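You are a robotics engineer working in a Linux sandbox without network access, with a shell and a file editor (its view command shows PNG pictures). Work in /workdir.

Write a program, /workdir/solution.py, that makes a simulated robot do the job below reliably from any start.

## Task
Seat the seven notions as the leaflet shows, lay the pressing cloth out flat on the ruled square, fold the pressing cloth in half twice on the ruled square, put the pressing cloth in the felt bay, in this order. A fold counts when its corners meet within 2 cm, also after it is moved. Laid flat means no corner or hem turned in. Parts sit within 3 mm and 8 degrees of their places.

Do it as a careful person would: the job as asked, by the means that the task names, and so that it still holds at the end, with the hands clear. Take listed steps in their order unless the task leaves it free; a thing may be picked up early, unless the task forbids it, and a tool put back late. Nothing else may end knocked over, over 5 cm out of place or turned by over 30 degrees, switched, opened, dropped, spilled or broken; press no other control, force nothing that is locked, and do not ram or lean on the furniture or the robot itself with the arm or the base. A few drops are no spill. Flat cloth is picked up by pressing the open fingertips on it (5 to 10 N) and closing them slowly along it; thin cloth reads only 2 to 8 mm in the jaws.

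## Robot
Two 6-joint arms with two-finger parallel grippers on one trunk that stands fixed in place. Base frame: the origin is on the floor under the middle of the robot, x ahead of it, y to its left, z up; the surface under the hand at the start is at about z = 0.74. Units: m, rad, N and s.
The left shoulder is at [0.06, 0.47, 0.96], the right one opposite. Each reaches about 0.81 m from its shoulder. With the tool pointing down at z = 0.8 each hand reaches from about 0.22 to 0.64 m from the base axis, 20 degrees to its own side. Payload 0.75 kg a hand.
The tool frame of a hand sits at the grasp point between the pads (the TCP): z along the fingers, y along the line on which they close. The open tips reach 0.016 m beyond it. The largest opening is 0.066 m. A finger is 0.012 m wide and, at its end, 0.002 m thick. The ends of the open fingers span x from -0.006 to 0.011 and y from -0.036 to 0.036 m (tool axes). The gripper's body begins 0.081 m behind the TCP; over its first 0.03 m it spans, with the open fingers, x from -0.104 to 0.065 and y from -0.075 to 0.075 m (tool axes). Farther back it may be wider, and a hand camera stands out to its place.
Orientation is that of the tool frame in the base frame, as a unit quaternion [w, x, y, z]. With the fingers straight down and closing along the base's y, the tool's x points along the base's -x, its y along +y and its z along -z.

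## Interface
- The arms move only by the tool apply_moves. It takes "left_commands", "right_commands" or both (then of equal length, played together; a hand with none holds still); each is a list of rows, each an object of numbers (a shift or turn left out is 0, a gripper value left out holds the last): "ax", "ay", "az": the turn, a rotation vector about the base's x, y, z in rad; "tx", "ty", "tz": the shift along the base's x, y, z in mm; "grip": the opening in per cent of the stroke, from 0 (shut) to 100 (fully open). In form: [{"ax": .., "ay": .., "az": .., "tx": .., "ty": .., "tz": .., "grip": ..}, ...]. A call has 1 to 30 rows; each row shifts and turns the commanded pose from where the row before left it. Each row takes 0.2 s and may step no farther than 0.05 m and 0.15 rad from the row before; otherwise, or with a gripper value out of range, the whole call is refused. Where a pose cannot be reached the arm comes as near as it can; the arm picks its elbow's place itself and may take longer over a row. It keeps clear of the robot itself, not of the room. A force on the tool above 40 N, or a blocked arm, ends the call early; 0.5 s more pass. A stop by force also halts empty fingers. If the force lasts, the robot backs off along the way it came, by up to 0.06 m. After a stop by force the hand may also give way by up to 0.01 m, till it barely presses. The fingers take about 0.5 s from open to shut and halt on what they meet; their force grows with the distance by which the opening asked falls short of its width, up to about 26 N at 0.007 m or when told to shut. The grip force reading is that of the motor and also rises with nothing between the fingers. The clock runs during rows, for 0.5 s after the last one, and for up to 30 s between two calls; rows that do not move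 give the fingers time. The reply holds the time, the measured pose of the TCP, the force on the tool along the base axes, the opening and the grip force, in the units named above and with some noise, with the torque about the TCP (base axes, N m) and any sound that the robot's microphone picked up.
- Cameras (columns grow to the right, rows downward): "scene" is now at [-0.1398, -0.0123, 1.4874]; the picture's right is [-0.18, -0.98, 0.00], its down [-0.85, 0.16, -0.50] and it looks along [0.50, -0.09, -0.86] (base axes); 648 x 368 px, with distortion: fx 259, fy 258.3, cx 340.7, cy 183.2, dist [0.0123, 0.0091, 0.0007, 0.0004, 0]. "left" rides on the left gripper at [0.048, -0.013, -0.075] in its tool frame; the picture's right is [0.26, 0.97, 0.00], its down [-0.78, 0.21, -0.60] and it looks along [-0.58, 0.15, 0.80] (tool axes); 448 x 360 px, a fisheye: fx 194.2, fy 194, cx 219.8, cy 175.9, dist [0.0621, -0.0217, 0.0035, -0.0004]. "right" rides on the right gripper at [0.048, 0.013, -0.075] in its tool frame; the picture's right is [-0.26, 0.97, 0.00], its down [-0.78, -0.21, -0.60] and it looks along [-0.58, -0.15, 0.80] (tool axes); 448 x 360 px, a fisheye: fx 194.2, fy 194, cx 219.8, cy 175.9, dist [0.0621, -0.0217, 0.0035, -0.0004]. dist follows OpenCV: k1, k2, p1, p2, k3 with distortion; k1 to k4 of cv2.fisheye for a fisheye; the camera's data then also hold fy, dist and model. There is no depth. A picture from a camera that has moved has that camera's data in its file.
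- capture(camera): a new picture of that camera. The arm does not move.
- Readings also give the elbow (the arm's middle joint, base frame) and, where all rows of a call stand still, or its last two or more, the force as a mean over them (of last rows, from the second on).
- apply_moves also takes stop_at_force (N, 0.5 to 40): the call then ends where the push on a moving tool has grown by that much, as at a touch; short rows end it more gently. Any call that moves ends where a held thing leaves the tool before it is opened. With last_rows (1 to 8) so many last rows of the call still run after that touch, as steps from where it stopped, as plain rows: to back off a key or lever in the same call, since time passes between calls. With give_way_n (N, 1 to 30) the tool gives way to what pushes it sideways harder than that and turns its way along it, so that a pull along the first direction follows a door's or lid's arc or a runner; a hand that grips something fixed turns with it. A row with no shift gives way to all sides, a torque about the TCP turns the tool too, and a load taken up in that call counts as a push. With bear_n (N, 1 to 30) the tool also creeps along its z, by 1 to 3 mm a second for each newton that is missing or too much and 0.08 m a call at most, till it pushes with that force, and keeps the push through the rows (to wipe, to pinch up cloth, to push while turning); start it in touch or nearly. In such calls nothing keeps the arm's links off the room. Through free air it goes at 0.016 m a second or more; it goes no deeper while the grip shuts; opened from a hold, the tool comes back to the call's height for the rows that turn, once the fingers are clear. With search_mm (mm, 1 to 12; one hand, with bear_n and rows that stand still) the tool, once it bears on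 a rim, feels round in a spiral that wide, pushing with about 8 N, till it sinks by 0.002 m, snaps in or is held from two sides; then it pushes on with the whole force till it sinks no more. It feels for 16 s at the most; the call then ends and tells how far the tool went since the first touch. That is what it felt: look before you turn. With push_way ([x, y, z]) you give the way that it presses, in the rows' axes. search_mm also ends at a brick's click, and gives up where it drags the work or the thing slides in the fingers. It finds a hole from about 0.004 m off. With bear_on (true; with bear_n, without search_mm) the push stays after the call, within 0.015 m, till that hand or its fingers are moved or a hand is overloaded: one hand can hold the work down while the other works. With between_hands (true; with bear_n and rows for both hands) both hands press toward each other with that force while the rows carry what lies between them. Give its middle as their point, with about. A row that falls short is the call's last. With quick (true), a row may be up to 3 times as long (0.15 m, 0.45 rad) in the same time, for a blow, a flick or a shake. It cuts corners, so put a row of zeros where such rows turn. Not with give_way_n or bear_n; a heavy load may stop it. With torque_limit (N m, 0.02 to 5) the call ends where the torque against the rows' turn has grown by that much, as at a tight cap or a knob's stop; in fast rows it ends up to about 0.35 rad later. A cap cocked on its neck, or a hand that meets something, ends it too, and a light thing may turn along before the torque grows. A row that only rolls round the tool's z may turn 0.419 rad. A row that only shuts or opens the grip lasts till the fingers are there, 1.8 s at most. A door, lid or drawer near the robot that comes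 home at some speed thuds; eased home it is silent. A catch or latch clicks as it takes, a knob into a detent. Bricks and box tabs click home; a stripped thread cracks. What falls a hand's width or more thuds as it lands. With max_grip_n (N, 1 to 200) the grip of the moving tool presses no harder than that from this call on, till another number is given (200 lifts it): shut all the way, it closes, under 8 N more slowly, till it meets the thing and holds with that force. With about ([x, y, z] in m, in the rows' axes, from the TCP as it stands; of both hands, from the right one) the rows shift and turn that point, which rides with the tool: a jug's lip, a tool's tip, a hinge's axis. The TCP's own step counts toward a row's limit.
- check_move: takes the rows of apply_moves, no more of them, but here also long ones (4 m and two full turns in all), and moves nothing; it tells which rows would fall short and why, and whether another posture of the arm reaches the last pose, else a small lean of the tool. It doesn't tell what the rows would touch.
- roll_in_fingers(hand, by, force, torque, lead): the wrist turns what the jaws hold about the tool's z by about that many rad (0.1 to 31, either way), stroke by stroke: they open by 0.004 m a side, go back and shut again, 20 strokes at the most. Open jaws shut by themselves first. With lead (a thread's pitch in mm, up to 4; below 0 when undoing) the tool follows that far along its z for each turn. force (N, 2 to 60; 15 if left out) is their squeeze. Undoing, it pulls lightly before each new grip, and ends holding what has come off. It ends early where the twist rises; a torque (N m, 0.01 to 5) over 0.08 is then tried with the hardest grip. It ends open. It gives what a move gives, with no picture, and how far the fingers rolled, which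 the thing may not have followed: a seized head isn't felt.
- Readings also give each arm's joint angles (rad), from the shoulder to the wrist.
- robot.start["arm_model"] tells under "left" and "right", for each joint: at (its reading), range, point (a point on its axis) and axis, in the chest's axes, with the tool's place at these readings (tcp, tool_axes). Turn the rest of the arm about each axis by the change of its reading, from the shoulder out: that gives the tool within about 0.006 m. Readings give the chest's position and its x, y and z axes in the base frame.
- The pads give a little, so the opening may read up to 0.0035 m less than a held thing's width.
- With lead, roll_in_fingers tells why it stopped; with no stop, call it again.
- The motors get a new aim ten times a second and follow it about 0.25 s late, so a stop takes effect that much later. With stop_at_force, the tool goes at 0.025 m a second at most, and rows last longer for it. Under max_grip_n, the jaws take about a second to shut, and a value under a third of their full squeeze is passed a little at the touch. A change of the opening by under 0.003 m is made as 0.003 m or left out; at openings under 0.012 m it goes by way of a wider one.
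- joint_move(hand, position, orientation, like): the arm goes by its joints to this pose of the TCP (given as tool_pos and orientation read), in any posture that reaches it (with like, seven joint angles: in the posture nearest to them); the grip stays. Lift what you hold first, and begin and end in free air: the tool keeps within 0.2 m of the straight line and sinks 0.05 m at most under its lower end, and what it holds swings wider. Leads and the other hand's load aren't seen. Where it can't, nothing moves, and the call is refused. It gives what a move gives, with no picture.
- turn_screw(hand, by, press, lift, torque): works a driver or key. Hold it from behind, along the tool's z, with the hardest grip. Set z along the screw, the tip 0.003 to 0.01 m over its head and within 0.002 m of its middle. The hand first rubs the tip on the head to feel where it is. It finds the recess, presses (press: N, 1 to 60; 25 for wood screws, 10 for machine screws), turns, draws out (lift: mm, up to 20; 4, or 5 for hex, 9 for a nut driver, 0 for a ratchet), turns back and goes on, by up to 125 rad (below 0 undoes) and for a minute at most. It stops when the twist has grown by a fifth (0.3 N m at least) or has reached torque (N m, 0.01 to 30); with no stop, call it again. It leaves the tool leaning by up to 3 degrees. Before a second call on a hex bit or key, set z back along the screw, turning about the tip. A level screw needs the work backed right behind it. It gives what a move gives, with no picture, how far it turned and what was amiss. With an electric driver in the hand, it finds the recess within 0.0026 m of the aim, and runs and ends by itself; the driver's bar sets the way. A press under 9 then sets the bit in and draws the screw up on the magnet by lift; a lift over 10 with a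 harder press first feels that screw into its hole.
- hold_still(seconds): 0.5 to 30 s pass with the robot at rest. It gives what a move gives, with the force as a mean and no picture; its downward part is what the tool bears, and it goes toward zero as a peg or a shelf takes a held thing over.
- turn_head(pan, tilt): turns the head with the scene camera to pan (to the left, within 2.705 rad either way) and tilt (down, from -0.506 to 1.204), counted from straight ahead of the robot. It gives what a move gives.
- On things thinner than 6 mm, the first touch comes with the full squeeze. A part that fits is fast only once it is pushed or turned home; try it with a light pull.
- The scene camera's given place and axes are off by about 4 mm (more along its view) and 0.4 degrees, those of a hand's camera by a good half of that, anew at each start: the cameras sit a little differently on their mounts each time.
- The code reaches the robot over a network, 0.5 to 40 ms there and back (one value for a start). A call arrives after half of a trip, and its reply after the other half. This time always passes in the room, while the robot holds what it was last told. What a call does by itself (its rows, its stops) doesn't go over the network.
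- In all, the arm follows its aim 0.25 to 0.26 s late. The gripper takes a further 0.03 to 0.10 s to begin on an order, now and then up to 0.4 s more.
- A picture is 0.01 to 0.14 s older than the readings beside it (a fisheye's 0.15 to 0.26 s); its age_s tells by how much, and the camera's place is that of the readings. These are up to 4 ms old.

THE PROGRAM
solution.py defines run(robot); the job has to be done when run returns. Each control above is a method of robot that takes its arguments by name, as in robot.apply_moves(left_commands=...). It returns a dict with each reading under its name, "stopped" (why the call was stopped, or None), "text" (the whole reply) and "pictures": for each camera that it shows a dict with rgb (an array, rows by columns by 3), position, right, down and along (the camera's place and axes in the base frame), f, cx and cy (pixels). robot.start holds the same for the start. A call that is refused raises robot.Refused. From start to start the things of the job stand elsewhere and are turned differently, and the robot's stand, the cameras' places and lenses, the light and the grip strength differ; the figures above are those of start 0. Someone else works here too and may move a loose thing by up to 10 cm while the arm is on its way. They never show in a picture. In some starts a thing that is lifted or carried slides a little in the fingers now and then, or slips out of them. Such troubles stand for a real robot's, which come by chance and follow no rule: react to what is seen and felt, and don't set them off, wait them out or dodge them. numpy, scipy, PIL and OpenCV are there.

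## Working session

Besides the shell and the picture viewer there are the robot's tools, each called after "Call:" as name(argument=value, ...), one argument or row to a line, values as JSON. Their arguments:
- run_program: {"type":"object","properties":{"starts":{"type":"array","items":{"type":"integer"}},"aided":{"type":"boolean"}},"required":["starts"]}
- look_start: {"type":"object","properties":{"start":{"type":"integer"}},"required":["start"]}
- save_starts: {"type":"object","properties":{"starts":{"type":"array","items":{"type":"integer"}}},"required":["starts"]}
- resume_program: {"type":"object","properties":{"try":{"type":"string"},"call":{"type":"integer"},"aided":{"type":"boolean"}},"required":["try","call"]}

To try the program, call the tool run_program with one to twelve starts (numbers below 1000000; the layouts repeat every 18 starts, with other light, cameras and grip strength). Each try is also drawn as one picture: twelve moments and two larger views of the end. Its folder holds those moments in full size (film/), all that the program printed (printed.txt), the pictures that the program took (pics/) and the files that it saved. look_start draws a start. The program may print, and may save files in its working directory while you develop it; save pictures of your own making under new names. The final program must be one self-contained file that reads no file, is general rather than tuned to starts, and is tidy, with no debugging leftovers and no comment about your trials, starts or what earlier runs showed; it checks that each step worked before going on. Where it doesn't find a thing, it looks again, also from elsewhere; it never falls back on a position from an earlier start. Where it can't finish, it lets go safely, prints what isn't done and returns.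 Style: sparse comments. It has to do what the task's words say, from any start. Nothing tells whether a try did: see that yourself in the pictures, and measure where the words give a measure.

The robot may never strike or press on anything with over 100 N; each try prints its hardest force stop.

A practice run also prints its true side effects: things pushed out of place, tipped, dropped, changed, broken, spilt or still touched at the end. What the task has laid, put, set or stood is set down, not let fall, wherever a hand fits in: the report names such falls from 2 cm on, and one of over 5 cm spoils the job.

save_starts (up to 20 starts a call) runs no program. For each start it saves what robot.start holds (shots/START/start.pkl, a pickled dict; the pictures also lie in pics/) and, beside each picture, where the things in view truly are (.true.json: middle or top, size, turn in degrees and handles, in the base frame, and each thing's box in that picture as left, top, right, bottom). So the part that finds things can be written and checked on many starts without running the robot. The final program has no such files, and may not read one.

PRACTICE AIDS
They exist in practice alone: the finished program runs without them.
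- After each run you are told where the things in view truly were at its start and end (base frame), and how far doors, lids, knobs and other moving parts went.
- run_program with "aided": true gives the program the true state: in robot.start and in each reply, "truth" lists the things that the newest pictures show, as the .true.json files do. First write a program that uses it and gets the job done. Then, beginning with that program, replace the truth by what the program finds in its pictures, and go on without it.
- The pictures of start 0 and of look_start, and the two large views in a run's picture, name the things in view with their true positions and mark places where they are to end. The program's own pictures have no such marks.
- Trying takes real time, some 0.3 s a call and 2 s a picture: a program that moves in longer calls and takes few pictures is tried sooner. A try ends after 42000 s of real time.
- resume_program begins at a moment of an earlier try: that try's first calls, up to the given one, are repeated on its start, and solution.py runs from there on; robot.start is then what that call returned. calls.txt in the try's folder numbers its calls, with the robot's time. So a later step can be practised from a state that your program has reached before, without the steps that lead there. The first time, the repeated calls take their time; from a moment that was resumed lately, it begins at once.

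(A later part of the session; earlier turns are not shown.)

```bash
cd /workdir; python3 - <<'E'
from sub import sub
# tape: deeper grip, recovery from its rim
sub('S','4, 8, (12, 16)),','4, 8, (7, 12)),')
open('src/f_notion_sight.py','a').write('''

def wheel_pose(tape, views, plan):
    """The tape measure's middle, with y toward its white button, if these views show it standing on its rim."""
    def seen(cues, points):
        return np.array([sample(cue * view.clear, view.project(points)) for view, cue in zip(views, cues)])

    cues = [np.clip(yellow(*np.moveaxis(view.rgb, -1, 0)), 0, 4).astype(np.float32) for view in views]
    shown = seen([1] * len(views), plan.points + UP * tape.radius)
    rating = blur(seen(cues, plan.points + UP * tape.radius).sum(0) / (shown.sum(0) + 1), 6)
    index = np.unravel_index(np.argmax(rating), rating.shape)
    middle, rim = plan.points[index] + UP * tape.radius, Pose([0, -tape.height / 2, 0], turn([-np.pi / 2, 0, 0]))
    near = sorted((view for view, share in zip(views, shown) if share[index] > 0.5), key=lambda view: length(view.pose.p - middle))[:4]
    fits = max(([tape.fit(view, view.clear, Pose(middle, turn(UP * yaw)) * rim, [0.004, 0.001, 0.004, 0, 0, 0], [6, 4, 2]) for view in near]
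                for yaw in np.radians(np.arange(0, 180, 10))), key=lambda fits: sum(fit.share for fit in fits))
    if rating[index] < 1.6 or np.mean([fit.share for fit in fits]) < 0.45:
        return None
    wheel = Pose(np.median([fit.pose.p for fit in fits], 0), fits[0].pose.R) * rim.inverse()
    facing = np.array([unit(wheel.local(view.pose.p))[1] for view in views])
    white = [(2 * seen([1] * len(views), button) - seen(cues, button)) @ np.maximum(side * facing - 0.2, 0)
             for side in (1, -1) for button in [wheel([0, side * tape.height / 2, 0])]]
    return wheel * flat_pose(0, 0, np.pi * np.argmax(white), 0)
''')
sub('F','''def find_notions(rig, notions, near=None):
    """Looks from more and more places while loose notions are missing."""''','''def find_notions(rig, notions, near=None):
    """Looks from more and more places while loose notions are missing, and gives the views."""''')
sub('F','''identify(notions, views, plan):
                return
''','''identify(notions, views, plan):
                return views
    return views
''')
sub('F','''def look_at_tray(rig''','''def tip_over(rig, tape, wheel, notions):
    """Takes the tape measure off its rim by its faces and tips it onto its back on the ruled square."""
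    arm, solids, opening = arm_for(rig, wheel.p), obstacles(rig, notions, tape), tape.height + 0.02
    yaw = arm.outward(wheel.p) + wrap(bearing(wheel.R[:, 0]) - arm.outward(wheel.p), np.pi)
    grip, place = Pose(wheel.p + UP * 0.008, tool_axes(yaw)), relay_place(rig, solids) + [0.05, 0, 0]
    hold = (Pose(UP * (tape.radius + 0.002), turn([0.8, 0, 0])) * wheel.inverse() * grip).inverse()
    for _, yaw in ways(arm, hold, place, opening, solids)[:1]:
        goal = holding(hold, place, yaw)
        rig.make_way(arm)
        rig.go(arm, [rise_to(arm, OVERHEAD), grip.shifted(UP * 0.08)], width=opening)
        rig.go(arm, grip, 0.007)
        rig.grip({arm: 0.0}, 8)
        rig.grip({arm: 0.0})
        if abs(arm.width - tape.height) < 0.005:
            rig.go(arm, [grip.shifted(UP * 0.08), goal.shifted(UP * 0.08), goal], 0.015, within=0.002)
        rig.let_go([arm], opening)
        rig.move({arm: [arm.pose * flat_pose(0, 0, 0, -0.04), arm.pose.shifted(UP * 0.06) * flat_pose(0, 0, 0, -0.04)]}, 0.01)


def look_at_tray(rig''')
sub('F','''def relay_place(''','''def arm_for(rig, p):
    return rig.right if length(rig.right.lean_to_reach(at_height(p, TABLE + 0.033))) == 0 else rig.left


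def relay_place(''')
sub('F','''            if notion.pose is None:
                find_notions(rig, notions, near)
            if notion.pose is None:
                break
            notion.tab = None
            arm = rig.right if length(rig.right.lean_to_reach(notion.pose.p + UP * 0.03)) == 0 else rig.left
''','''            views = find_notions(rig, notions, near) if notion.pose is None else []
            if notion.pose is None:
                wheel = wheel_pose(notion, views, floor_plan(rig)) if notion.cue is yellow else None
                if wheel is None:
                    break
                tip_over(rig, notion, wheel, notions)
                near = rig.mat.p
                continue
            arm, notion.tab = arm_for(rig, notion.pose.p), None
''')
E
python3 build.py; grep -n -A3 "^def flat_pose\|^def sample\|^def wrap" src/a_geometry.py; cat > t_wheel.py <<'E'
from cv import *
ims=[]
for r,cam,a,b in (('227_start1003','right',402,460),('227_start1006','left',370,420)):
    rig=rig_of(r); st=shot(201); arm=getattr(rig,cam); V=[]
    mount=(arm.reading.inverse()*View(st['pictures'][cam]).pose).shifted(-PAD)
    for n,f in pics(r,cam):
        if a<=n<=b:
            v=View(loadpic(f)); v.mount=mount; v.opening=OPENING
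            fit=first_fit_on_mat(v,rig.mat,(v.pose*mount.inverse()).p)
            if fit.good.sum()>110 and length(fit.x[:3])<0.028:
                v=fit.view; white_balance(v,rig.mat); v.clear=in_clear(v); V.append(v)
    rig.tray=rig.mat*flat_pose(0.01,-0.335,0,BOARD); tape=the_notions()[4]
    import time; t=time.time(); w=wheel_pose(tape,V,floor_plan(rig)); print(r,len(V),w and (w.p,w.R[:,1]),time.time()-t)
    for v in V[:8]:
        if w is None: break
        im=big(v.rgb,3); dots(im,v.project((w*Pose([0,-0.011,0],turn([-np.pi/2,0,0])))(tape.points)),3); u=np.clip((v.project(w.p)*3).astype(int),95,[1240,980]); ims.append(im[u[1]-95:u[1]+95,u[0]-95:u[0]+95])
show('a',montage(ims,8,1.0))
E
time python3 t_wheel.py
```

```text
46:def wrap(angle, period=2 * np.pi):
47-    return (angle + period / 2) % period - period / 2
48-
49-
--
80:def flat_pose(x, y, yaw, z=TABLE):
81-    return Pose([x, y, z], turn(UP * yaw))
82-
83-
--
168:def sample(image, uv):
169-    flat = np.asarray(uv, np.float32).reshape(-1, 2)
170-    width = 1024
171-    padded = np.zeros((-(-len(flat) // width) * width, 2), np.float32)
227_start1003 14 (array([ 0.26  , -0.3807,  0.7678]), array([-0., -1.,  0.])) 0.959716796875
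227_start1006 8 None 0.6156995296478271
real	0m10.833s
user	0m10.668s
sys	0m0.323s
```

View /workdir/view/a.png

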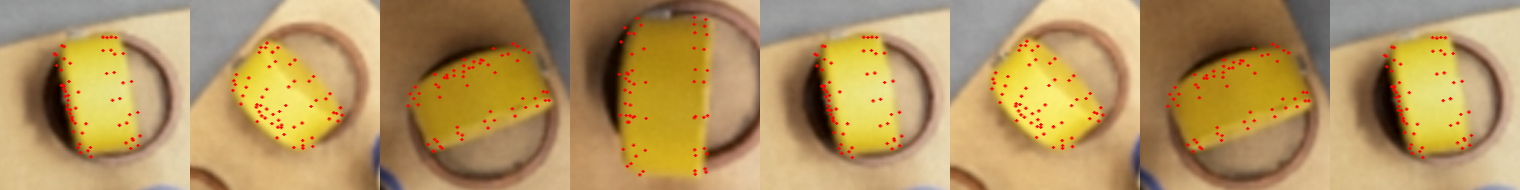

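```bash
cd /workdir; sed -i 's|^ims=\[\]|ims=[]; t=source(); t=t[t.index("def wheel_pose"):t.index("OVERHEAD = ")]; exec(t.replace("    if rating[index] < 1.6 or","    print(middle,rating[index],[f.share for f in fits])\\n    if 0 and"))|' t_wheel.py; python3 t_wheel.py
```

```text
[ 0.258  -0.3808  0.7705] 2.3041167 [np.float64(0.7571428571428571), np.float64(0.7428571428571429), np.float64(0.4714285714285714), np.float64(0.5)]
227_start1003 14 (array([ 0.26  , -0.3807,  0.7678]), array([-0., -1.,  0.])) 1.0384728908538818
[0.243  0.2799 0.7655] 1.2991364 [np.float64(0.3114754098360656), np.float64(0.4857142857142857), np.float64(0.5454545454545454)]
227_start1006 8 (array([0.2429, 0.2822, 0.7656]), array([ 0.9848, -0.1736,  0.    ])) 0.6232638359069824
```

View /workdir/view/a.png

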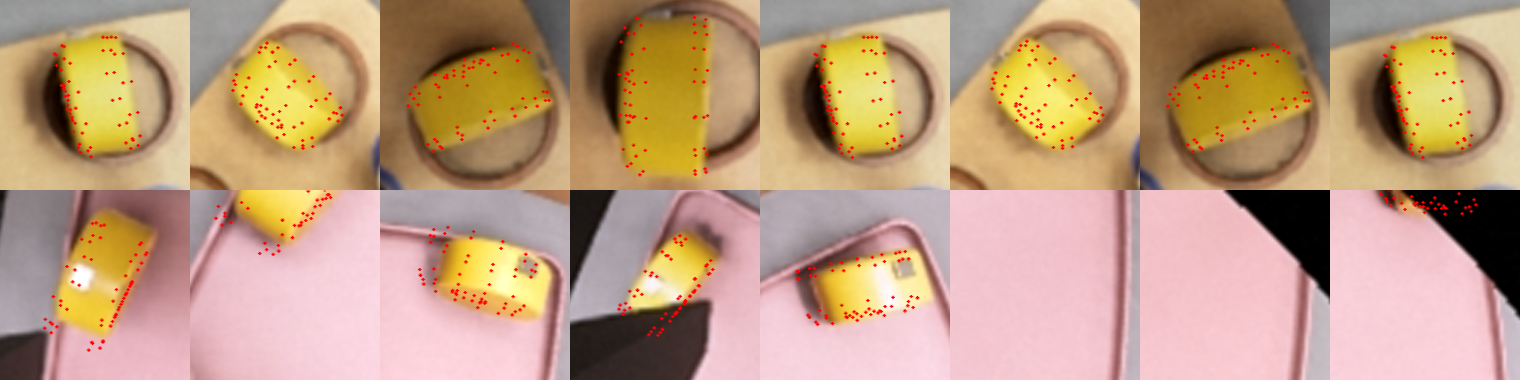

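```bash
cd /workdir; python3 - <<'E'
from sub import sub
t=open('src/f_notion_sight.py').read()
t=t[:t.index('def wheel_pose')]+'''def button_side(tape, wheel, views):
    """1 if the tape measure's white button is on the face toward the wheel's y, else -1."""
    votes = 0.0
    for view in views:
        facing = unit(wheel.local(view.pose.p))[1]
        uv = view.project(wheel(lattice([-0.012, 0, 0.012], [np.sign(facing) * tape.height / 2], [-0.012, 0, 0.012])))
        white = glint(*sample(view.rgb, uv).T)
        if sample(view.clear, uv).min() > 0.5 and abs(facing) > 0.25 and length(view.pose.p - wheel.p) < 0.35:
            votes += facing * np.sign(white[4] - np.median(white) - 0.7)
    return 1 if votes > 0 else -1


def wheel_pose(tape, views, plan):
    """The tape measure's middle, with y toward its top, if these views show it standing on its rim."""
    places = [view.project(plan.points + UP * tape.radius) for view in views]
    shown = np.array([sample(view.clear, uv) for view, uv in zip(views, places)])
    cues = np.array([cv2.morphologyEx(np.clip(yellow(*np.moveaxis(sample(view.rgb, uv), -1, 0)), 0, 3), cv2.MORPH_CLOSE, disc(6))
                     for view, uv in zip(views, places)])
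    cue = (cues * shown).sum(0) / (shown.sum(0) + 1)
    index = np.unravel_index(np.argmax(blur(cue, 7) - blur(cue, 20)), cue.shape)
    middle, rim = plan.points[index] + UP * tape.radius, Pose([0, -tape.height / 2, 0], turn([-np.pi / 2, 0, 0]))
    near = sorted((view for view, share in zip(views, shown) if share[index] > 0.5), key=lambda view: length(view.pose.p - middle))[:4]
    fits = max(([tape.fit(view, view.clear, Pose(middle, turn(UP * yaw)) * rim, [0.004, 0.001, 0.004, 0, 0, 0], [8, 5, 3, 2]) for view in near]
                for yaw in np.radians(np.arange(0, 180, 10))), key=lambda fits: sum(fit.share for fit in fits))
    if cue[index] < 1 or np.mean([fit.share for fit in fits]) < 0.42:
        return None
    wheel = Pose(np.median([fit.pose.p for fit in fits], 0), fits[0].pose.R) * rim.inverse()
    return wheel * flat_pose(0, 0, np.arccos(button_side(tape, wheel, views)), 0)
'''
open('src/f_notion_sight.py','w').write(t)
sub('F','''    arm, solids, opening = arm_for(rig, wheel.p), obstacles(rig, notions, tape), tape.height + 0.02
''','''    arm, solids, opening, views = arm_for(rig, wheel.p), obstacles(rig, notions, tape), tape.height + 0.02, []
    rig.make_way(arm)
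    for y in (0.07, -0.07, 0):
        rig.go(arm, arm.over(wheel([0, y, 0.12])), width=OPENING, within=0.01)
        views.append(clear_look(rig, arm))
    wheel = wheel_pose(tape, views, floor_plan(rig)) or wheel
''')
sub('F','''        rig.make_way(arm)
        rig.go(arm, [rise_to(arm, OVERHEAD), grip.shifted(UP * 0.08)], width=opening)
''','''        rig.go(arm, grip.shifted(UP * 0.07), width=opening)
''')

# held arch
t=open('src/h_fold.py').read()
a=t.index('def pinch_edge'); b=t.index('def look_down')
t=t[:a]+'''def pinch_edge(rig, arm, hem, inward, lean, shut, thickness):
    """Closes on a hem from outside while the finger on the cloth stays put, which arches all layers together.

    The hand tilts by their thickness, so that the outer finger skims the mat, and less if that finger sticks.
    """
    def at(width):
        p = at_height(hem, TABLE + thickness / 2) + inward * (BITE + 0.004 * (1 - width / OPENING) - width / 2)
        tilt = turn(np.cross(inward, UP) * thickness / max(width, 0.02))
        return Pose(p - tilt @ p, tilt) * touching(p, bearing(inward) - arm.side * np.pi / 2, lean)

    hover(rig, {arm: at(OPENING)})
    look_on_mat(rig, arm)
    if not press(rig, {arm: at(OPENING)}, {arm: OPENING}, 4.0):
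        return False
    for _ in range(4):
        widths = np.linspace(arm.width, shut, int(abs(arm.width - shut) / 0.004) + 2)[1:]
        if rig.play({arm: [at(width) for width in widths]}, {arm: widths}, 4.0, stop_at_force=20):
            return True
        thickness -= 0.001
    return False


'''+t[b:]
t=t.replace('TWO_LAYERS = 0.0005\n','BITE = 0.057\n')
a=t.index('    def under(self'); b=t.index('    def give_up')
t=t[:a]+'''    def under(self, arm, edge, depth, z=0.0):
        return {arm: self.leaning(arm, at_height(edge, TABLE + z) + depth * self.inward[arm], self.LEANS[arm.name], OPENING)}

    def slip_under(self, arm, edge, depths):
        self.rig.move(self.under(arm, edge, -0.016, 0.009), 0.02)
        self.rig.settle(self.under(arm, edge, -0.01, 0.0025), 0.001)
        for depth in depths:
            self.rig.move(self.under(arm, edge, depth, 0.002), 0.003)

    def shut(self, arm):
        """The hand stands still, so that the lower finger lifts the layers and the upper one drags none."""
        self.rig.grip({arm: 0.0}, int(arm.width / 0.005) + 1)
        self.rig.grip({arm: 0.0})

'''+t[b:]
a=t.index('    def give_up'); b=t.index('    def landing')
t=t[:a]+'''    def give_up(self, *arms):
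        self.rig.move({arm: self.leaning(arm, at_height(tip_of(arm), TABLE + 0.009), self.SHUT_LEAN) for arm in arms}, 0.008)
        self.rig.let_go(arms, 0.016, 2)
        self.rig.move({arm: [arm.pose.shifted(UP * z - self.inward[arm] * out) for out, z in ((0.035, 0.004), (0.04, 0.07))]
                       for arm in arms}, 0.008)


class Page(SideGrip):
    """Takes the near end of the strip from both sides and turns it onto the far end."""

    FROM_END = 0.021
    HELD = 0.029

    def tip_near(self, arm, p):
        return close_map(self.rig, arm).outermost(p, unit(2 * self.ahead + self.inward[arm]), 0.04)

    def leave_arch(self):
        rig, arm = self.rig, self.rig.left
        rig.move({arm: arm.pose.shifted(UP * 0.004)}, 0.004)
        rig.let_go([arm], 0.046, 2)
        rig.move({arm: arm.pose.shifted(UP * 0.05 - 0.03 * self.inward[arm])}, 0.02)

    def take_hems(self, corner):
        """The right finger goes under both loose layers while the left hand holds them in an arch."""
        rig, arm, way = self.rig, self.rig.right, self.inward[self.rig.right]
        hover(rig, self.under(arm, corner + 0.045 * self.ahead, -0.04))
        for thickness in (0.001, 0.002, 0.003):
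            pinch_edge(rig, rig.left, corner + 0.035 * way, self.ahead, 0.7, 0.036, thickness)
            tip = self.tip_near(arm, corner + 0.014 * self.ahead)
            if tip is not None and (tip - corner) @ self.ahead > 0.007:
                self.slip_under(arm, tip + 0.018 * self.ahead, [0.012])
                rig.grip({arm: 0.044}, 5)
                self.leave_arch()
                self.shut(arm)
                return True
            self.leave_arch()
        return False

    def take_fold(self, corner):
        """An arch leaves the fold's end clear of the mat."""
        rig, arm = self.rig, self.rig.left
        pinch_edge(rig, arm, corner + 0.014 * self.inward[arm], self.ahead, 0.55, 0.024, 0.0005)
        self.leave_arch()
        hover(rig, self.under(arm, corner + 0.035 * self.ahead, -0.02))
        tip = self.tip_near(arm, corner + 0.014 * self.ahead)
        self.slip_under(arm, (corner if tip is None else tip) + self.FROM_END * self.ahead, [0, 0.013])
        self.shut(arm)

    def holds(self, arm):
        """Whether the left hand has the fold, or the right one two flat layers, neither fewer nor a bunch."""
        return 0.0016 < arm.width < 0.012 if arm is self.rig.left else 0.00175 < arm.width < 0.00245

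'''+t[b:]
a=t.index('    page.raise_end(near)'); b=t.index('def slide_folded')
t=t[:a]+'''    if not page.take_hems(near[rig.right]):
        return False
    if not page.holds(rig.right):
        page.give_up(rig.right)
        return False
    page.take_fold(near[rig.left])
    ends = page.landing(cloth, near, far)
    if not all(map(page.holds, rig.arms)):
        page.give_up(*rig.arms)
        return False
    rig.folded_side = -ahead
    return page.turn_onto(ends)


'''+t[b:]
open('src/h_fold.py','w').write(t)
sub('B','''        self.spoilt_grips = 0
''','')
sub('B','self.folded_side = self.top_checks = self.bottom_corner = None','self.folded_side = self.tucked_corner = self.top_checks = self.bottom_corner = None')
sub('J','grip.under({arm: edge}, -0.02, 0))','grip.under(arm, edge, -0.02))')
sub('J','''    grip.scoop({arm: edge + left * ((seen - edge) @ left)}, [(0.006, 0.002), (0.014, 0.002)])
''','''    grip.slip_under(arm, edge + left * ((seen - edge) @ left), [0.006, 0.014])
    grip.shut(arm)
''')
sub('J','grip.give_up()','grip.give_up(arm)')
sub('D','''        best.tip = outer
''','''        u, v = ((self.plan.points[self.mask & self.on_mat] - best.p) @ guess.hems.T).T
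        best.tip, best.from_fold = outer, np.percentile(u[v < 0.03], 99.5)
''')
sub('J','''    return top.misfit < 0.6 and length(''','''    return top.misfit < 0.6 and top.from_fold < 0.162 and length(''')

# tucked corners, looking again
sub('G','''def bring_onto_mat(rig, middle, within):''','''def seek_checks(rig, view):
    """The cloth's checks in this view or else in those of the hands from above."""
    checks = find_checks(view, rig.mat)
    for arm, y in ((rig.left, 0.4), (rig.left, 0.15), (rig.right, -0.15)):
        if checks is None:
            rig.make_way(arm)
            rig.go(arm, arm.over(rig.mat([0, y, 0.28]), 0.0), width=OPENING, within=0.02)
            checks = find_checks(rig.look(arm), rig.mat)
    return checks


def bring_onto_mat(rig, middle, within):''')
sub('G','checks = find_checks(cloth.view, rig.mat)','checks = seek_checks(rig, cloth.view)')
sub('G','''def sides_of(corners):''','''def pluck_out(rig, arm, corner):
    """Pinches a corner that is tucked under into a ridge and lets it trail inward, then draws it back out."""
    pose = pinch_pose(arm, at_height(corner.tip + 0.018 * corner.inward, TABLE), bearing(corner.inward), 0.05, surroundings(rig))
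    if pose is None:
        return False
    hover(rig, {arm: pose})
    pinch(rig, {arm: pose}, 0.05)
    rig.move({arm: pose.shifted(0.025 * corner.inward + UP * 0.006)}, 0.006)
    release_cloth(rig, [arm])
    start = at_height(close_look(rig, arm, corner).tip + 0.016 * corner.inward, TABLE)
    draw_along(rig, {arm: [fingertip(arm, p) for p in np.linspace(start, at_height(corner.p + 0.01 * corner.inward, TABLE), 8)]})
    return True


def sides_of(corners):''')
sub('G','''        if swept[i] >= (1 if corner.missing > 0.0009 else 3):
            return None
        swept[i] += 1
        sweep_out(''','''        if swept[i] >= (1 if corner.missing > 0.0009 else 3):
            rig.tucked_corner = corner.inward
            return None
        swept[i] += 1
        if swept[i] != 2 or corner.short < 0.012 or not pluck_out(rig, arm, corner):
            sweep_out(''')
sub('G','''        if rig.folded_side is not None:
            side =''','''        if rig.tucked_corner is not None:
            doubt += 3 * CHANCE.random() * (max(corner.inward @ rig.tucked_corner for corner in pair) < 0.7)
        if rig.folded_side is not None:
            side =''')
sub('G','''    rig.folded_side = way * rig.mat.R[:, 0]
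''','''    rig.folded_side, rig.tucked_corner = way * rig.mat.R[:, 0], None
''')
sub('G','''    Neighbouring corners come first. Cloth that has been handled is doubled on the side by which it hung, so that
    side comes last, and chance keeps a choice that did not help from being made for ever.
''','''    Neighbouring corners come first, above all with one that stays tucked in. Cloth that has been handled is doubled on
    the side by which it hung, so that side comes last, and chance keeps a useless choice from being made for ever.
''')
E
python3 build.py; sed -i 's|    if rating\[index\] < 1.6 or|    if cue[index] < 1 or|; s|rating\[index\]|cue[index]|' t_wheel.py; python3 t_wheel.py; cat > t_clear.py <<'E'
from cv import *
rig=rig_of('227_start1002'); ahead=np.array([1.,0,0]); page=Page(rig,rig.arms,ahead); L,R=rig.arms; way=page.inward[R]
for cx,cy in ((0.262,-0.215),(0.262,-0.235),(0.335,-0.115),(0.29,-0.165)):
  corner=np.array([cx,cy,TABLE])
  for off,lean in ((0.035,0.7),(0.035,0.8),(0.028,0.8),(0.035,0.9)):
    lp=touching(corner+off*way+0.041*ahead,-np.pi/2,lean)
    g=[apart(lp,page.under(R,corner+0.039*ahead,d,z)[R],OPENING) for d,z in ((-0.04,0.075),(-0.016,0.009),(0.012,0.002),(0.02,0.002))]
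    print(cx,cy,off,lean,np.round(1e3*np.array(g)),round(length(lp([0,0,-0.2])-L.shoulder),3),round(length(lp([0,0,-0.2])+UP*0.125-L.shoulder),3),round(lp(hand_points(OPENING))[-147:,2].min()-TABLE,3))
E
python3 t_clear.py
```

```text
[ 0.258  -0.3808  0.7705] 2.510662 [np.float64(0.7428571428571429), np.float64(0.7142857142857143), np.float64(0.4857142857142857), np.float64(0.5285714285714286)]
227_start1003 14 (array([ 0.26  , -0.3806,  0.7683]), array([-0., -1.,  0.])) 0.9363045692443848
[0.243  0.2844 0.7655] 1.7518739 [np.float64(0.6461538461538462), np.float64(0.5285714285714286), np.float64(0.6212121212121212)]
227_start1006 8 (array([0.243, 0.289, 0.765]), array([ 1., -0.,  0.])) 0.6655516624450684
0.262 -0.215 0.035 0.7 [39. 46. 27. 21.] 0.569 0.572 0.089
0.262 -0.215 0.035 0.8 [53. 53. 33. 26.] 0.556 0.556 0.082
0.262 -0.215 0.028 0.8 [47. 46. 27. 21.] 0.563 0.562 0.082
0.262 -0.215 0.035 0.9 [67. 60. 38. 31.] 0.546 0.541 0.074
0.262 -0.235 0.035 0.7 [39. 46. 27. 21.] 0.587 0.589 0.089
0.262 -0.235 0.035 0.8 [53. 53. 33. 26.] 0.574 0.574 0.082
0.262 -0.235 0.028 0.8 [47. 46. 27. 21.] 0.58 0.58 0.082
0.262 -0.235 0.035 0.9 [67. 60. 38. 31.] 0.563 0.559 0.074
0.335 -0.115 0.035 0.7 [39. 46. 27. 21.] 0.522 0.524 0.089
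0.335 -0.115 0.035 0.8 [53. 53. 33. 26.] 0.511 0.51 0.082
0.335 -0.115 0.028 0.8 [47. 46. 27. 21.] 0.516 0.516 0.082
0.335 -0.115 0.035 0.9 [67. 60. 38. 31.] 0.502 0.498 0.074
0.29 -0.165 0.035 0.7 [39. 46. 27. 21.] 0.538 0.541 0.089
0.29 -0.165 0.035 0.8 [53. 53. 33. 26.] 0.526 0.525 0.082
0.29 -0.165 0.028 0.8 [47. 46. 27. 21.] 0.532 0.531 0.082
0.29 -0.165 0.035 0.9 [67. 60. 38. 31.] 0.516 0.512 0.074
```

View /workdir/view/a.png

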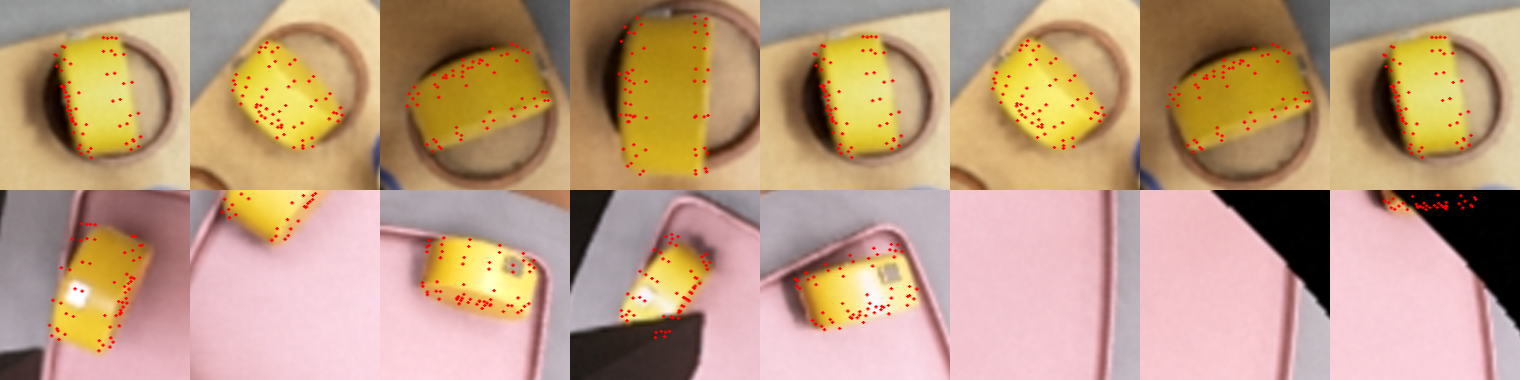

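```bash
cd /workdir; python3 - <<'E'
from sub import sub
sub('H','self.ahead, 0.7, 0.036, thickness','self.ahead, 0.8, 0.036, thickness')
sub('e70.py',"say('take',cls=Page); ","say('take_hems',cls=Page); say('pluck_out'); ")
sub('tr.py',"wrap_fn('raise_end',lambda *a:offs('arch'),Page)","""def tipn(r,pg,arm,p):
    LOG[-1].update(tag='tipnear '+arm.name,spot=p)
    if arm is RIG.right:
        s='tip None' if r is None else f'tip {1e3*(r-p)@pg.ahead+14:.0f},{1e3*(r-p)@pg.inward[arm]:.0f}'; TR.append(s); print(SPY.n,s); offs('arch')
wrap_fn('tip_near',tipn,Page)
wrap_fn('slip_under',lambda r,pg,arm,*a:isinstance(pg,Page) and arm is RIG.right and keep('tunnel',RIG.look(arm),spot=a[0]),SideGrip)
wrap_fn('take_hems',lambda r,*a:r and (offs('shut',1),keep('shut',RIG.look(RIG.right),spot=tip_of(RIG.right))),Page)""")
E
cat e70.py tr.py > e78.py; ./p.sh e78.py '' 'Q=dict(cloth=1,rounds=2)'; python3 -m pyflakes solution.py 2>/dev/null | head
```

```text
(no output)
```

Call:
run_program(
  starts=[166,156,185,189,183,176],
  aided=true,
)

```text
start 166: the program ran to its end; ended at 338 s after 184 calls; force stops 0; side effects: none; picture: runs/229_start166/film.png
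truly, at the start (base frame, m): blue cotton reel middle [0.434, 0.161, 0.764], turned 82.0 degrees; red cotton reel middle [0.382, 0.104, 0.764], turned 111.0 degrees; black cotton reel middle [0.446, 0.226, 0.764], turned 150.0 degrees; tailors thimble middle [0.295, 0.111, 0.755], turned 57.0 degrees; round tape measure middle [0.352, 0.318, 0.755], turned 94.0 degrees; little pincushion middle [0.322, 0.226, 0.763], turned 37.0 degrees; chalk pen middle [0.349, 0.177, 0.776], turned -177.0 degrees; pressing cloth middle [0.57, 0.291, 0.756], its own corners [[0.523, 0.396, 0.741], [0.51, 0.25, 0.74], [0.628, 0.237, 0.741], [0.639, 0.386, 0.741]], 30% lying open; ruled square top [0.45, -0.13, 0.74], turned -90.0 degrees; felt bay top [0.525, -0.465, 0.748], turned -90.0 degrees; pink notions tray middle [0.375, 0.215, 0.746], turned -90.0 degrees
truly, at the end (base frame, m): blue cotton reel middle [0.434, 0.161, 0.764], turned 82.0 degrees; red cotton reel middle [0.382, 0.104, 0.764], turned 111.0 degrees; black cotton reel middle [0.446, 0.226, 0.764], turned 150.0 degrees; tailors thimble middle [0.295, 0.111, 0.755], turned 57.0 degrees; round tape measure middle [0.352, 0.318, 0.755], turned 94.0 degrees; little pincushion middle [0.322, 0.226, 0.763], turned 37.0 degrees; chalk pen middle [0.349, 0.177, 0.776], turned -177.0 degrees; pressing cloth middle [0.433, -0.14, 0.743], its own corners [[0.572, 0.015, 0.747], [0.333, -0.028, 0.77], [0.285, -0.274, 0.741], [0.58, -0.281, 0.747]], 90% lying open; ruled square top [0.45, -0.13, 0.74], turned -90.0 degrees; felt bay top [0.525, -0.465, 0.748], turned -90.0 degrees; pink notions tray middle [0.375, 0.215, 0.746], turned -90.0 degrees; wooden fitting tray middle [0.46, -0.465, 0.758], turned -90.0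 degrees; leaflet middle [0.774, -0.11, 0.873], turned -95.0 degrees
166 flat NO 0.9 | 184 hang NO 0.9

FAILED dev limit

start 156: the program ran to its end; ended at 732 s after 397 calls; force stops 0; side effects: none; picture: runs/229_start156/film.png
truly, at the start (base frame, m): blue cotton reel middle [0.375, 0.069, 0.764], turned -90.0 degrees; red cotton reel middle [0.365, 0.268, 0.764], turned -70.0 degrees; black cotton reel middle [0.375, 0.197, 0.764], turned -90.0 degrees; tailors thimble middle [0.325, 0.063, 0.755], turned -112.0 degrees; round tape measure middle [0.258, 0.258, 0.755], turned -13.0 degrees; little pincushion middle [0.294, 0.141, 0.763], turned 36.0 degrees; chalk pen middle [0.43, 0.063, 0.772], turned 117.0 degrees; pressing cloth middle [0.52, 0.241, 0.756], its own corners [[0.473, 0.346, 0.741], [0.46, 0.2, 0.74], [0.578, 0.187, 0.741], [0.589, 0.336, 0.741]], 30% lying open; ruled square top [0.4, -0.18, 0.74], turned -90.0 degrees; felt bay top [0.475, -0.515, 0.748], turned -90.0 degrees; pink notions tray middle [0.325, 0.165, 0.746], turned -90.0 degrees; leaflet middle [0.705, -0.216, 0.873], turned -88.0 degrees; wooden fitting tray middle [0.41, -0.515, 0.758], turned -90.0 degrees; patched orange t-shirt middle [0.756, 0.221, 0.778], its own corners (two of the hem, then the upper outer ends) [[0.786, 0.198, 0.745], [0.728, 0.209, 0.745], [0.661, 0.188, 0.745], [0.806, 0.264, 0.745]], the middle of its top edge [0.721, 0.225, 0.804], 17% lying open; mending basket middle [0.745, 0.215, 0.767], turned -90.0 degrees
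truly, at the end (base frame, m): blue cotton reel middle [0.31, 0.083, 0.764], turned -97.0 degrees; red cotton reel middle [0.323, 0.282, 0.764], turned -77.0 degrees; black cotton reel middle [0.325, 0.21, 0.764], turned -97.0 degrees; tailors thimble middle [0.26, 0.083, 0.755], turned -118.0 degrees; round tape measure middle [0.216, 0.285, 0.755], turned -20.0 degrees; little pincushion middle [0.238, 0.164, 0.763], turned 30.0 degrees; chalk pen middle [0.428, 0.061, 0.772], turned 115.0 degrees; pressing cloth middle [0.452, -0.213, 0.748], its own corners [[0.554, -0.283, 0.741], [0.549, -0.28, 0.75], [0.457, -0.024, 0.747], [0.512, -0.293, 0.741]], 36% lying open; ruled square top [0.4, -0.18, 0.74], turned -90.0 degrees; felt bay top [0.475, -0.515, 0.748], turned -90.0 degrees; wooden fitting tray middle [0.41, -0.515, 0.758], turned -90.0 degrees; pink notions tray middle [0.271, 0.184, 0.746], turned -97.0 degrees
165 turn [3, 13] | 177 turn [2, 13] | 218 f2 NO [7, 13] | 260 f2 NO [8, 13] | 378 stowed [16]
tip 21,26 | arch -16,8,-8 | shut -13,2,-32 t-25,-37 w1.5 | tip 21,8 | arch -10,5,-7 | shut 1,4,-7 t-14,-23 w2.7 | tip 19,12 | arch -2,1,-6 | shut 13,4,-2 t-2,-36 w2.0 | pull 13,3,-3 t-2,-30 w2.0 | F2 1:1,4,-7 3:1,-14,1 2:-11,-12,0 G21 | Q 1:-5,1,-6 3:13,2,0 2:9,-5,0 G19 | BAY 1:-3,-2,-6 3:10,-6,0 2:8,-13,0 G17 | meet False [12  3] [ 2 13] m0.32
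FAILED dev limit

start 185: the program ran to its end; ended at 731 s after 407 calls; force stops 0; side effects: none; picture: runs/229_start185/film.png
truly, at the start (base frame, m): blue cotton reel middle [0.321, 0.177, 0.764], turned 115.0 degrees; red cotton reel middle [0.451, 0.204, 0.76], turned -140.0 degrees; black cotton reel middle [0.345, 0.337, 0.764], turned -41.0 degrees; tailors thimble middle [0.394, 0.25, 0.755], turned -153.0 degrees; round tape measure middle [0.272, 0.31, 0.755], turned -87.0 degrees; little pincushion middle [0.252, 0.217, 0.763], turned -31.0 degrees; chalk pen middle [0.322, 0.26, 0.776], turned -27.0 degrees; pressing cloth middle [0.519, 0.341, 0.756], its own corners [[0.473, 0.446, 0.741], [0.46, 0.3, 0.74], [0.577, 0.287, 0.741], [0.589, 0.436, 0.741]], 30% lying open; ruled square top [0.4, -0.08, 0.74], turned -90.0 degrees; felt bay top [0.475, -0.415, 0.748], turned -90.0 degrees; pink notions tray middle [0.316, 0.232, 0.746], turned -87.0 degrees
truly, at the end (base frame, m): blue cotton reel middle [0.317, 0.186, 0.759], turned 169.0 degrees; black cotton reel middle [0.341, 0.353, 0.764], turned -43.0 degrees; tailors thimble middle [0.386, 0.264, 0.755], turned -156.0 degrees; round tape measure middle [0.267, 0.33, 0.755], turned -89.0 degrees; little pincushion middle [0.243, 0.238, 0.763], turned -34.0 degrees; chalk pen middle [0.314, 0.278, 0.776], turned -29.0 degrees; pressing cloth middle [0.34, -0.099, 0.748], its own corners [[0.522, -0.061, 0.747], [0.39, -0.165, 0.744], [0.355, -0.161, 0.747], [0.346, 0.029, 0.741]], 49% lying open; ruled square top [0.4, -0.08, 0.74], turned -90.0 degrees; felt bay top [0.475, -0.415, 0.748], turned -90.0 degrees; pink notions tray middle [0.307, 0.251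, 0.746], turned -90.0 degrees; wooden fitting tray middle [0.41, -0.415, 0.758], turned -90.0 degrees; leaflet middle [0.694, -0.035, 0.873], turned -84.0 degrees
155 turn [1, 5] | 194 f2 NO [6, 26] | 234 f2 NO [6, 29] | 272 f2 NO [6, 24] | 350 f2 NO [32] | 407 hang NO [35]
tip 18,12 | arch -7,1,-10 | shut 12,9,-18 t2,-27 w2.6 | tip 21,7 | arch 11,-4,8 | shut 30,8,-1 t-17,-34 w2.6 | tip 20,6 | arch 6,-2,0 | shut 19,2,1 t-30,-30 w2.9 | tip 38,13 | arch -1,-4,-4 | shut 7,-12,-33 t-25,-29 w1.9 | pull 20,-14,-50 t-26,-18 w1.9 | F2 1:-1,31,0 3:20,26,0 2:-104,26,7 G124
FAILED dev limit

start 189: the program ran to its end; ended at 599 s after 325 calls; force stops 0; side effects: none; picture: runs/229_start189/film.png
truly, at the start (base frame, m): blue cotton reel middle [0.303, 0.128, 0.764], turned -158.0 degrees; red cotton reel middle [0.288, 0.179, 0.764], turned -172.0 degrees; black cotton reel middle [0.456, 0.111, 0.76], turned 163.0 degrees; tailors thimble middle [0.356, 0.145, 0.755], turned -172.0 degrees; round tape measure middle [0.292, 0.275, 0.755], turned 129.0 degrees; little pincushion middle [0.381, 0.22, 0.763], turned 144.0 degrees; chalk pen middle [0.242, 0.127, 0.776], turned -17.0 degrees; pressing cloth middle [0.52, 0.291, 0.756], its own corners [[0.473, 0.396, 0.741], [0.46, 0.25, 0.74], [0.578, 0.237, 0.741], [0.589, 0.386, 0.741]], 30% lying open; ruled square top [0.4, -0.13, 0.74], turned -90.0 degrees; felt bay top [0.475, -0.465, 0.748], turned -90.0 degrees; pink notions tray middle [0.31, 0.209, 0.746], turned -92.0 degrees; leaflet middle [0.715, -0.148, 0.873], turned -90.0 degrees
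truly, at the end (base frame, m): blue cotton reel middle [0.301, 0.139, 0.759], turned 177.0 degrees; red cotton reel middle [0.291, 0.207, 0.764], turned -171.0 degrees; black cotton reel middle [0.424, 0.069, 0.76], turned 79.0 degrees; tailors thimble middle [0.359, 0.174, 0.755], turned -171.0 degrees; round tape measure middle [0.295, 0.303, 0.755], turned 129.0 degrees; little pincushion middle [0.384, 0.249, 0.763], turned 144.0 degrees; chalk pen middle [0.246, 0.181, 0.752], turned 1.0 degrees; pressing cloth middle [0.474, -0.464, 0.752], its own corners [[0.55, -0.396, 0.752], [0.537, -0.395, 0.749], [0.553, -0.402, 0.755], [0.55, -0.399, 0.753]], 27% lying open; ruled square top [0.4, -0.13, 0.74], turned -90.0 degrees; felt bay top [0.475, -0.465, 0.748], turned -90.0 degrees; wooden fitting tray middle [0.41, -0.465, 0.758], turned -90.0 degrees; pink notions tray middle [0.313, 0.239, 0.746], turned -91.0 degrees
190 turn [9, 15] | 323 stowed [18]
tip 25,11 | arch -13,-1,-9 | shut -2,-4,-2 t-23,-21 w2.1 | pull -2,-4,-3 t-22,-13 w2.1 | F2 1:1,14,-2 3:4,-2,1 2:7,-3,5 G19 | Q 1:-14,-2,-1 3:2,3,2 2:1,5,6 G18 | BAY 1:-13,1,-3 3:0,-3,1 2:3,-6,3 G18 | meet True [7 0] [9 4] m0.13

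start 183: the program ran to its end; ended at 624 s after 335 calls; force stops 0; side effects: none; picture: runs/229_start183/film.png
truly, at the start (base frame, m): blue cotton reel middle [0.334, 0.115, 0.764], turned -46.0 degrees; red cotton reel middle [0.314, 0.236, 0.764], turned -20.0 degrees; black cotton reel middle [0.345, 0.179, 0.764], turned -22.0 degrees; tailors thimble middle [0.392, 0.264, 0.755], turned -48.0 degrees; round tape measure middle [0.455, 0.065, 0.751], turned -150.0 degrees; little pincushion middle [0.266, 0.125, 0.763], turned 104.0 degrees; chalk pen middle [0.252, 0.062, 0.776], turned -48.0 degrees; pressing cloth middle [0.519, 0.241, 0.756], its own corners [[0.473, 0.346, 0.741], [0.46, 0.2, 0.74], [0.578, 0.187, 0.741], [0.589, 0.336, 0.741]], 30% lying open; ruled square top [0.4, -0.18, 0.74], turned -90.0 degrees; felt bay top [0.475, -0.515, 0.748], turned -90.0 degrees; pink notions tray middle [0.312, 0.165, 0.746], turned -90.0 degrees; leaflet middle [0.701, -0.162, 0.873], turned -93.0 degrees; wooden fitting tray middle [0.41, -0.515, 0.758], turned -90.0 degrees
truly, at the end (base frame, m): blue cotton reel middle [0.334, 0.115, 0.764], turned -46.0 degrees; red cotton reel middle [0.314, 0.236, 0.764], turned -20.0 degrees; black cotton reel middle [0.345, 0.179, 0.764], turned -22.0 degrees; tailors thimble middle [0.392, 0.264, 0.755], turned -48.0 degrees; round tape measure middle [0.447, 0.041, 0.751], turned -174.0 degrees; little pincushion middle [0.266, 0.125, 0.763], turned 104.0 degrees; chalk pen middle [0.252, 0.062, 0.776], turned -48.0 degrees; pressing cloth middle [0.475, -0.522, 0.754], its own corners [[0.553, -0.46, 0.753], [0.547, -0.458, 0.749], [0.549, -0.46, 0.757], [0.556, -0.457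, 0.755]], 26% lying open; ruled square top [0.4, -0.18, 0.74], turned -90.0 degrees; felt bay top [0.475, -0.515, 0.748], turned -90.0 degrees; wooden fitting tray middle [0.41, -0.515, 0.758], turned -90.0 degrees; pink notions tray middle [0.312, 0.165, 0.746], turned -90.0 degrees
200 turn [4, 11] | 212 turn [4, 10] | 333 stowed [10]
tip 18,17 | arch -9,6,-8 | shut -4,17,-11 t-15,-29 w2.3 | pull -3,14,-13 t-15,-24 w2.1 | F2 1:-4,3,-5 3:4,-3,2 2:3,7,5 G13 | Q 1:-4,-4,-5 3:1,4,1 2:-9,2,3 G11 | BAY 1:-6,2,-4 3:3,3,2 2:-4,0,4 G11 | meet True [7 9] [5 3] m0.19

start 176: the program ran to its end; ended at 1263 s after 718 calls; force stops 0; side effects: none; picture: runs/229_start176/film.png
truly, at the start (base frame, m): blue cotton reel middle [0.342, 0.06, 0.764], turned -137.0 degrees; red cotton reel middle [0.307, 0.25, 0.764], turned -177.0 degrees; black cotton reel middle [0.238, 0.152, 0.764], turned 111.0 degrees; tailors thimble middle [0.436, 0.11, 0.751], turned 168.0 degrees; round tape measure middle [0.253, 0.268, 0.755], turned 0.0 degrees; little pincushion middle [0.327, 0.124, 0.763], turned 93.0 degrees; chalk pen middle [0.319, 0.181, 0.776], turned 94.0 degrees; pressing cloth middle [0.52, 0.241, 0.756], its own corners [[0.473, 0.346, 0.741], [0.46, 0.2, 0.74], [0.578, 0.187, 0.741], [0.589, 0.336, 0.741]], 30% lying open; ruled square top [0.4, -0.18, 0.74], turned -90.0 degrees; felt bay top [0.475, -0.515, 0.748], turned -90.0 degrees; pink notions tray middle [0.313, 0.165, 0.746], turned -93.0 degrees; leaflet middle [0.714, -0.144, 0.873], turned -89.0 degrees; patched orange t-shirt middle [0.756, 0.221, 0.778], its own corners (two of the hem, then the upper outer ends) [[0.786, 0.198, 0.745], [0.728, 0.209, 0.745], [0.661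, 0.188, 0.745], [0.806, 0.264, 0.745]], the middle of its top edge [0.721, 0.225, 0.804], 17% lying open; mending basket middle [0.745, 0.215, 0.767], turned -90.0 degrees; wooden fitting tray middle [0.41, -0.515, 0.758], turned -90.0 degrees
truly, at the end (base frame, m): blue cotton reel middle [0.352, 0.061, 0.764], turned -134.0 degrees; red cotton reel middle [0.307, 0.251, 0.764], turned -177.0 degrees; black cotton reel middle [0.238, 0.153, 0.764], turned 111.0 degrees; tailors thimble middle [0.417, 0.095, 0.751], turned 143.0 degrees; round tape measure middle [0.253, 0.268, 0.755], turned -1.0 degrees; little pincushion middle [0.327, 0.125, 0.763], turned 93.0 degrees; chalk pen middle [0.319, 0.181, 0.776], turned 94.0 degrees; pressing cloth middle [0.469, -0.516, 0.752], its own corners [[0.541, -0.447, 0.751], [0.536, -0.449, 0.749], [0.542, -0.459, 0.767], [0.546, -0.441, 0.753]], 28% lying open; ruled square top [0.4, -0.18, 0.74], turned -90.0 degrees; felt bay top [0.475, -0.515, 0.748], turned -90.0 degrees; wooden fitting tray middle [0.41, -0.515, 0.758], turned -90.0 degrees; folded blue t-shirt middle [0.705, -0.57, 0.771], turned -89.0 degrees; folded blue t-shirt middle [0.715, -0.566, 0.75], turned -91.0 degrees; leaflet middle [0.714, -0.144, 0.873], turned -89.0 degrees; pink notions tray middle [0.313, 0.165, 0.746], turned -93.0 degrees
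172 flat NO 0.91 | 322 turn [4, 9] | 391 f2 NO [9, 14] | 462 f2 NO [9, 47] | 474 turn [9, 45] | 514 f2 NO [8, 39] | 582 f2 NO [8, 11] | 594 turn [8, 9] | 717 stowed [23]
tip 19,12 | arch -22,5,-6 | shut -22,14,-10 t5,-28 w2.2 | pull -21,10,-14 t4,-23 w1.9 | tip 25,20 | arch -14,6,-13 | shut 8,47,-23 t-16,-36 w2.2 | pull 7,38,-36 t-14,-30 w2.2 | tip 34,16 | arch 7,37,-12 | shut 15,29,-27 t-27,-30 w1.6 | tip 32,10 | arch 8,33,-10 | shut 15,6,1 t-35,-34 w2.4 | pull 16,3,6 t-41,-28 w2.4 | tip 30,13 | arch 13,4,-6 | shut 14,3,-1 t-19,-29 w1.9 | pull 15,1,-3 t-20,-24 w1.9 | F2 1:-3,5,-3 3:3,-6,3 2:-13,2,19 G24 | Q 1:-5,-3,-3 3:5,4,2 2:-8,-5,17 G22 | BAY 1:-5,-2,-2 3:5,6,2 2:1,-12,16 G23 | meet False [21 -1] [2 6] m0.20
FAILED dev limit
```

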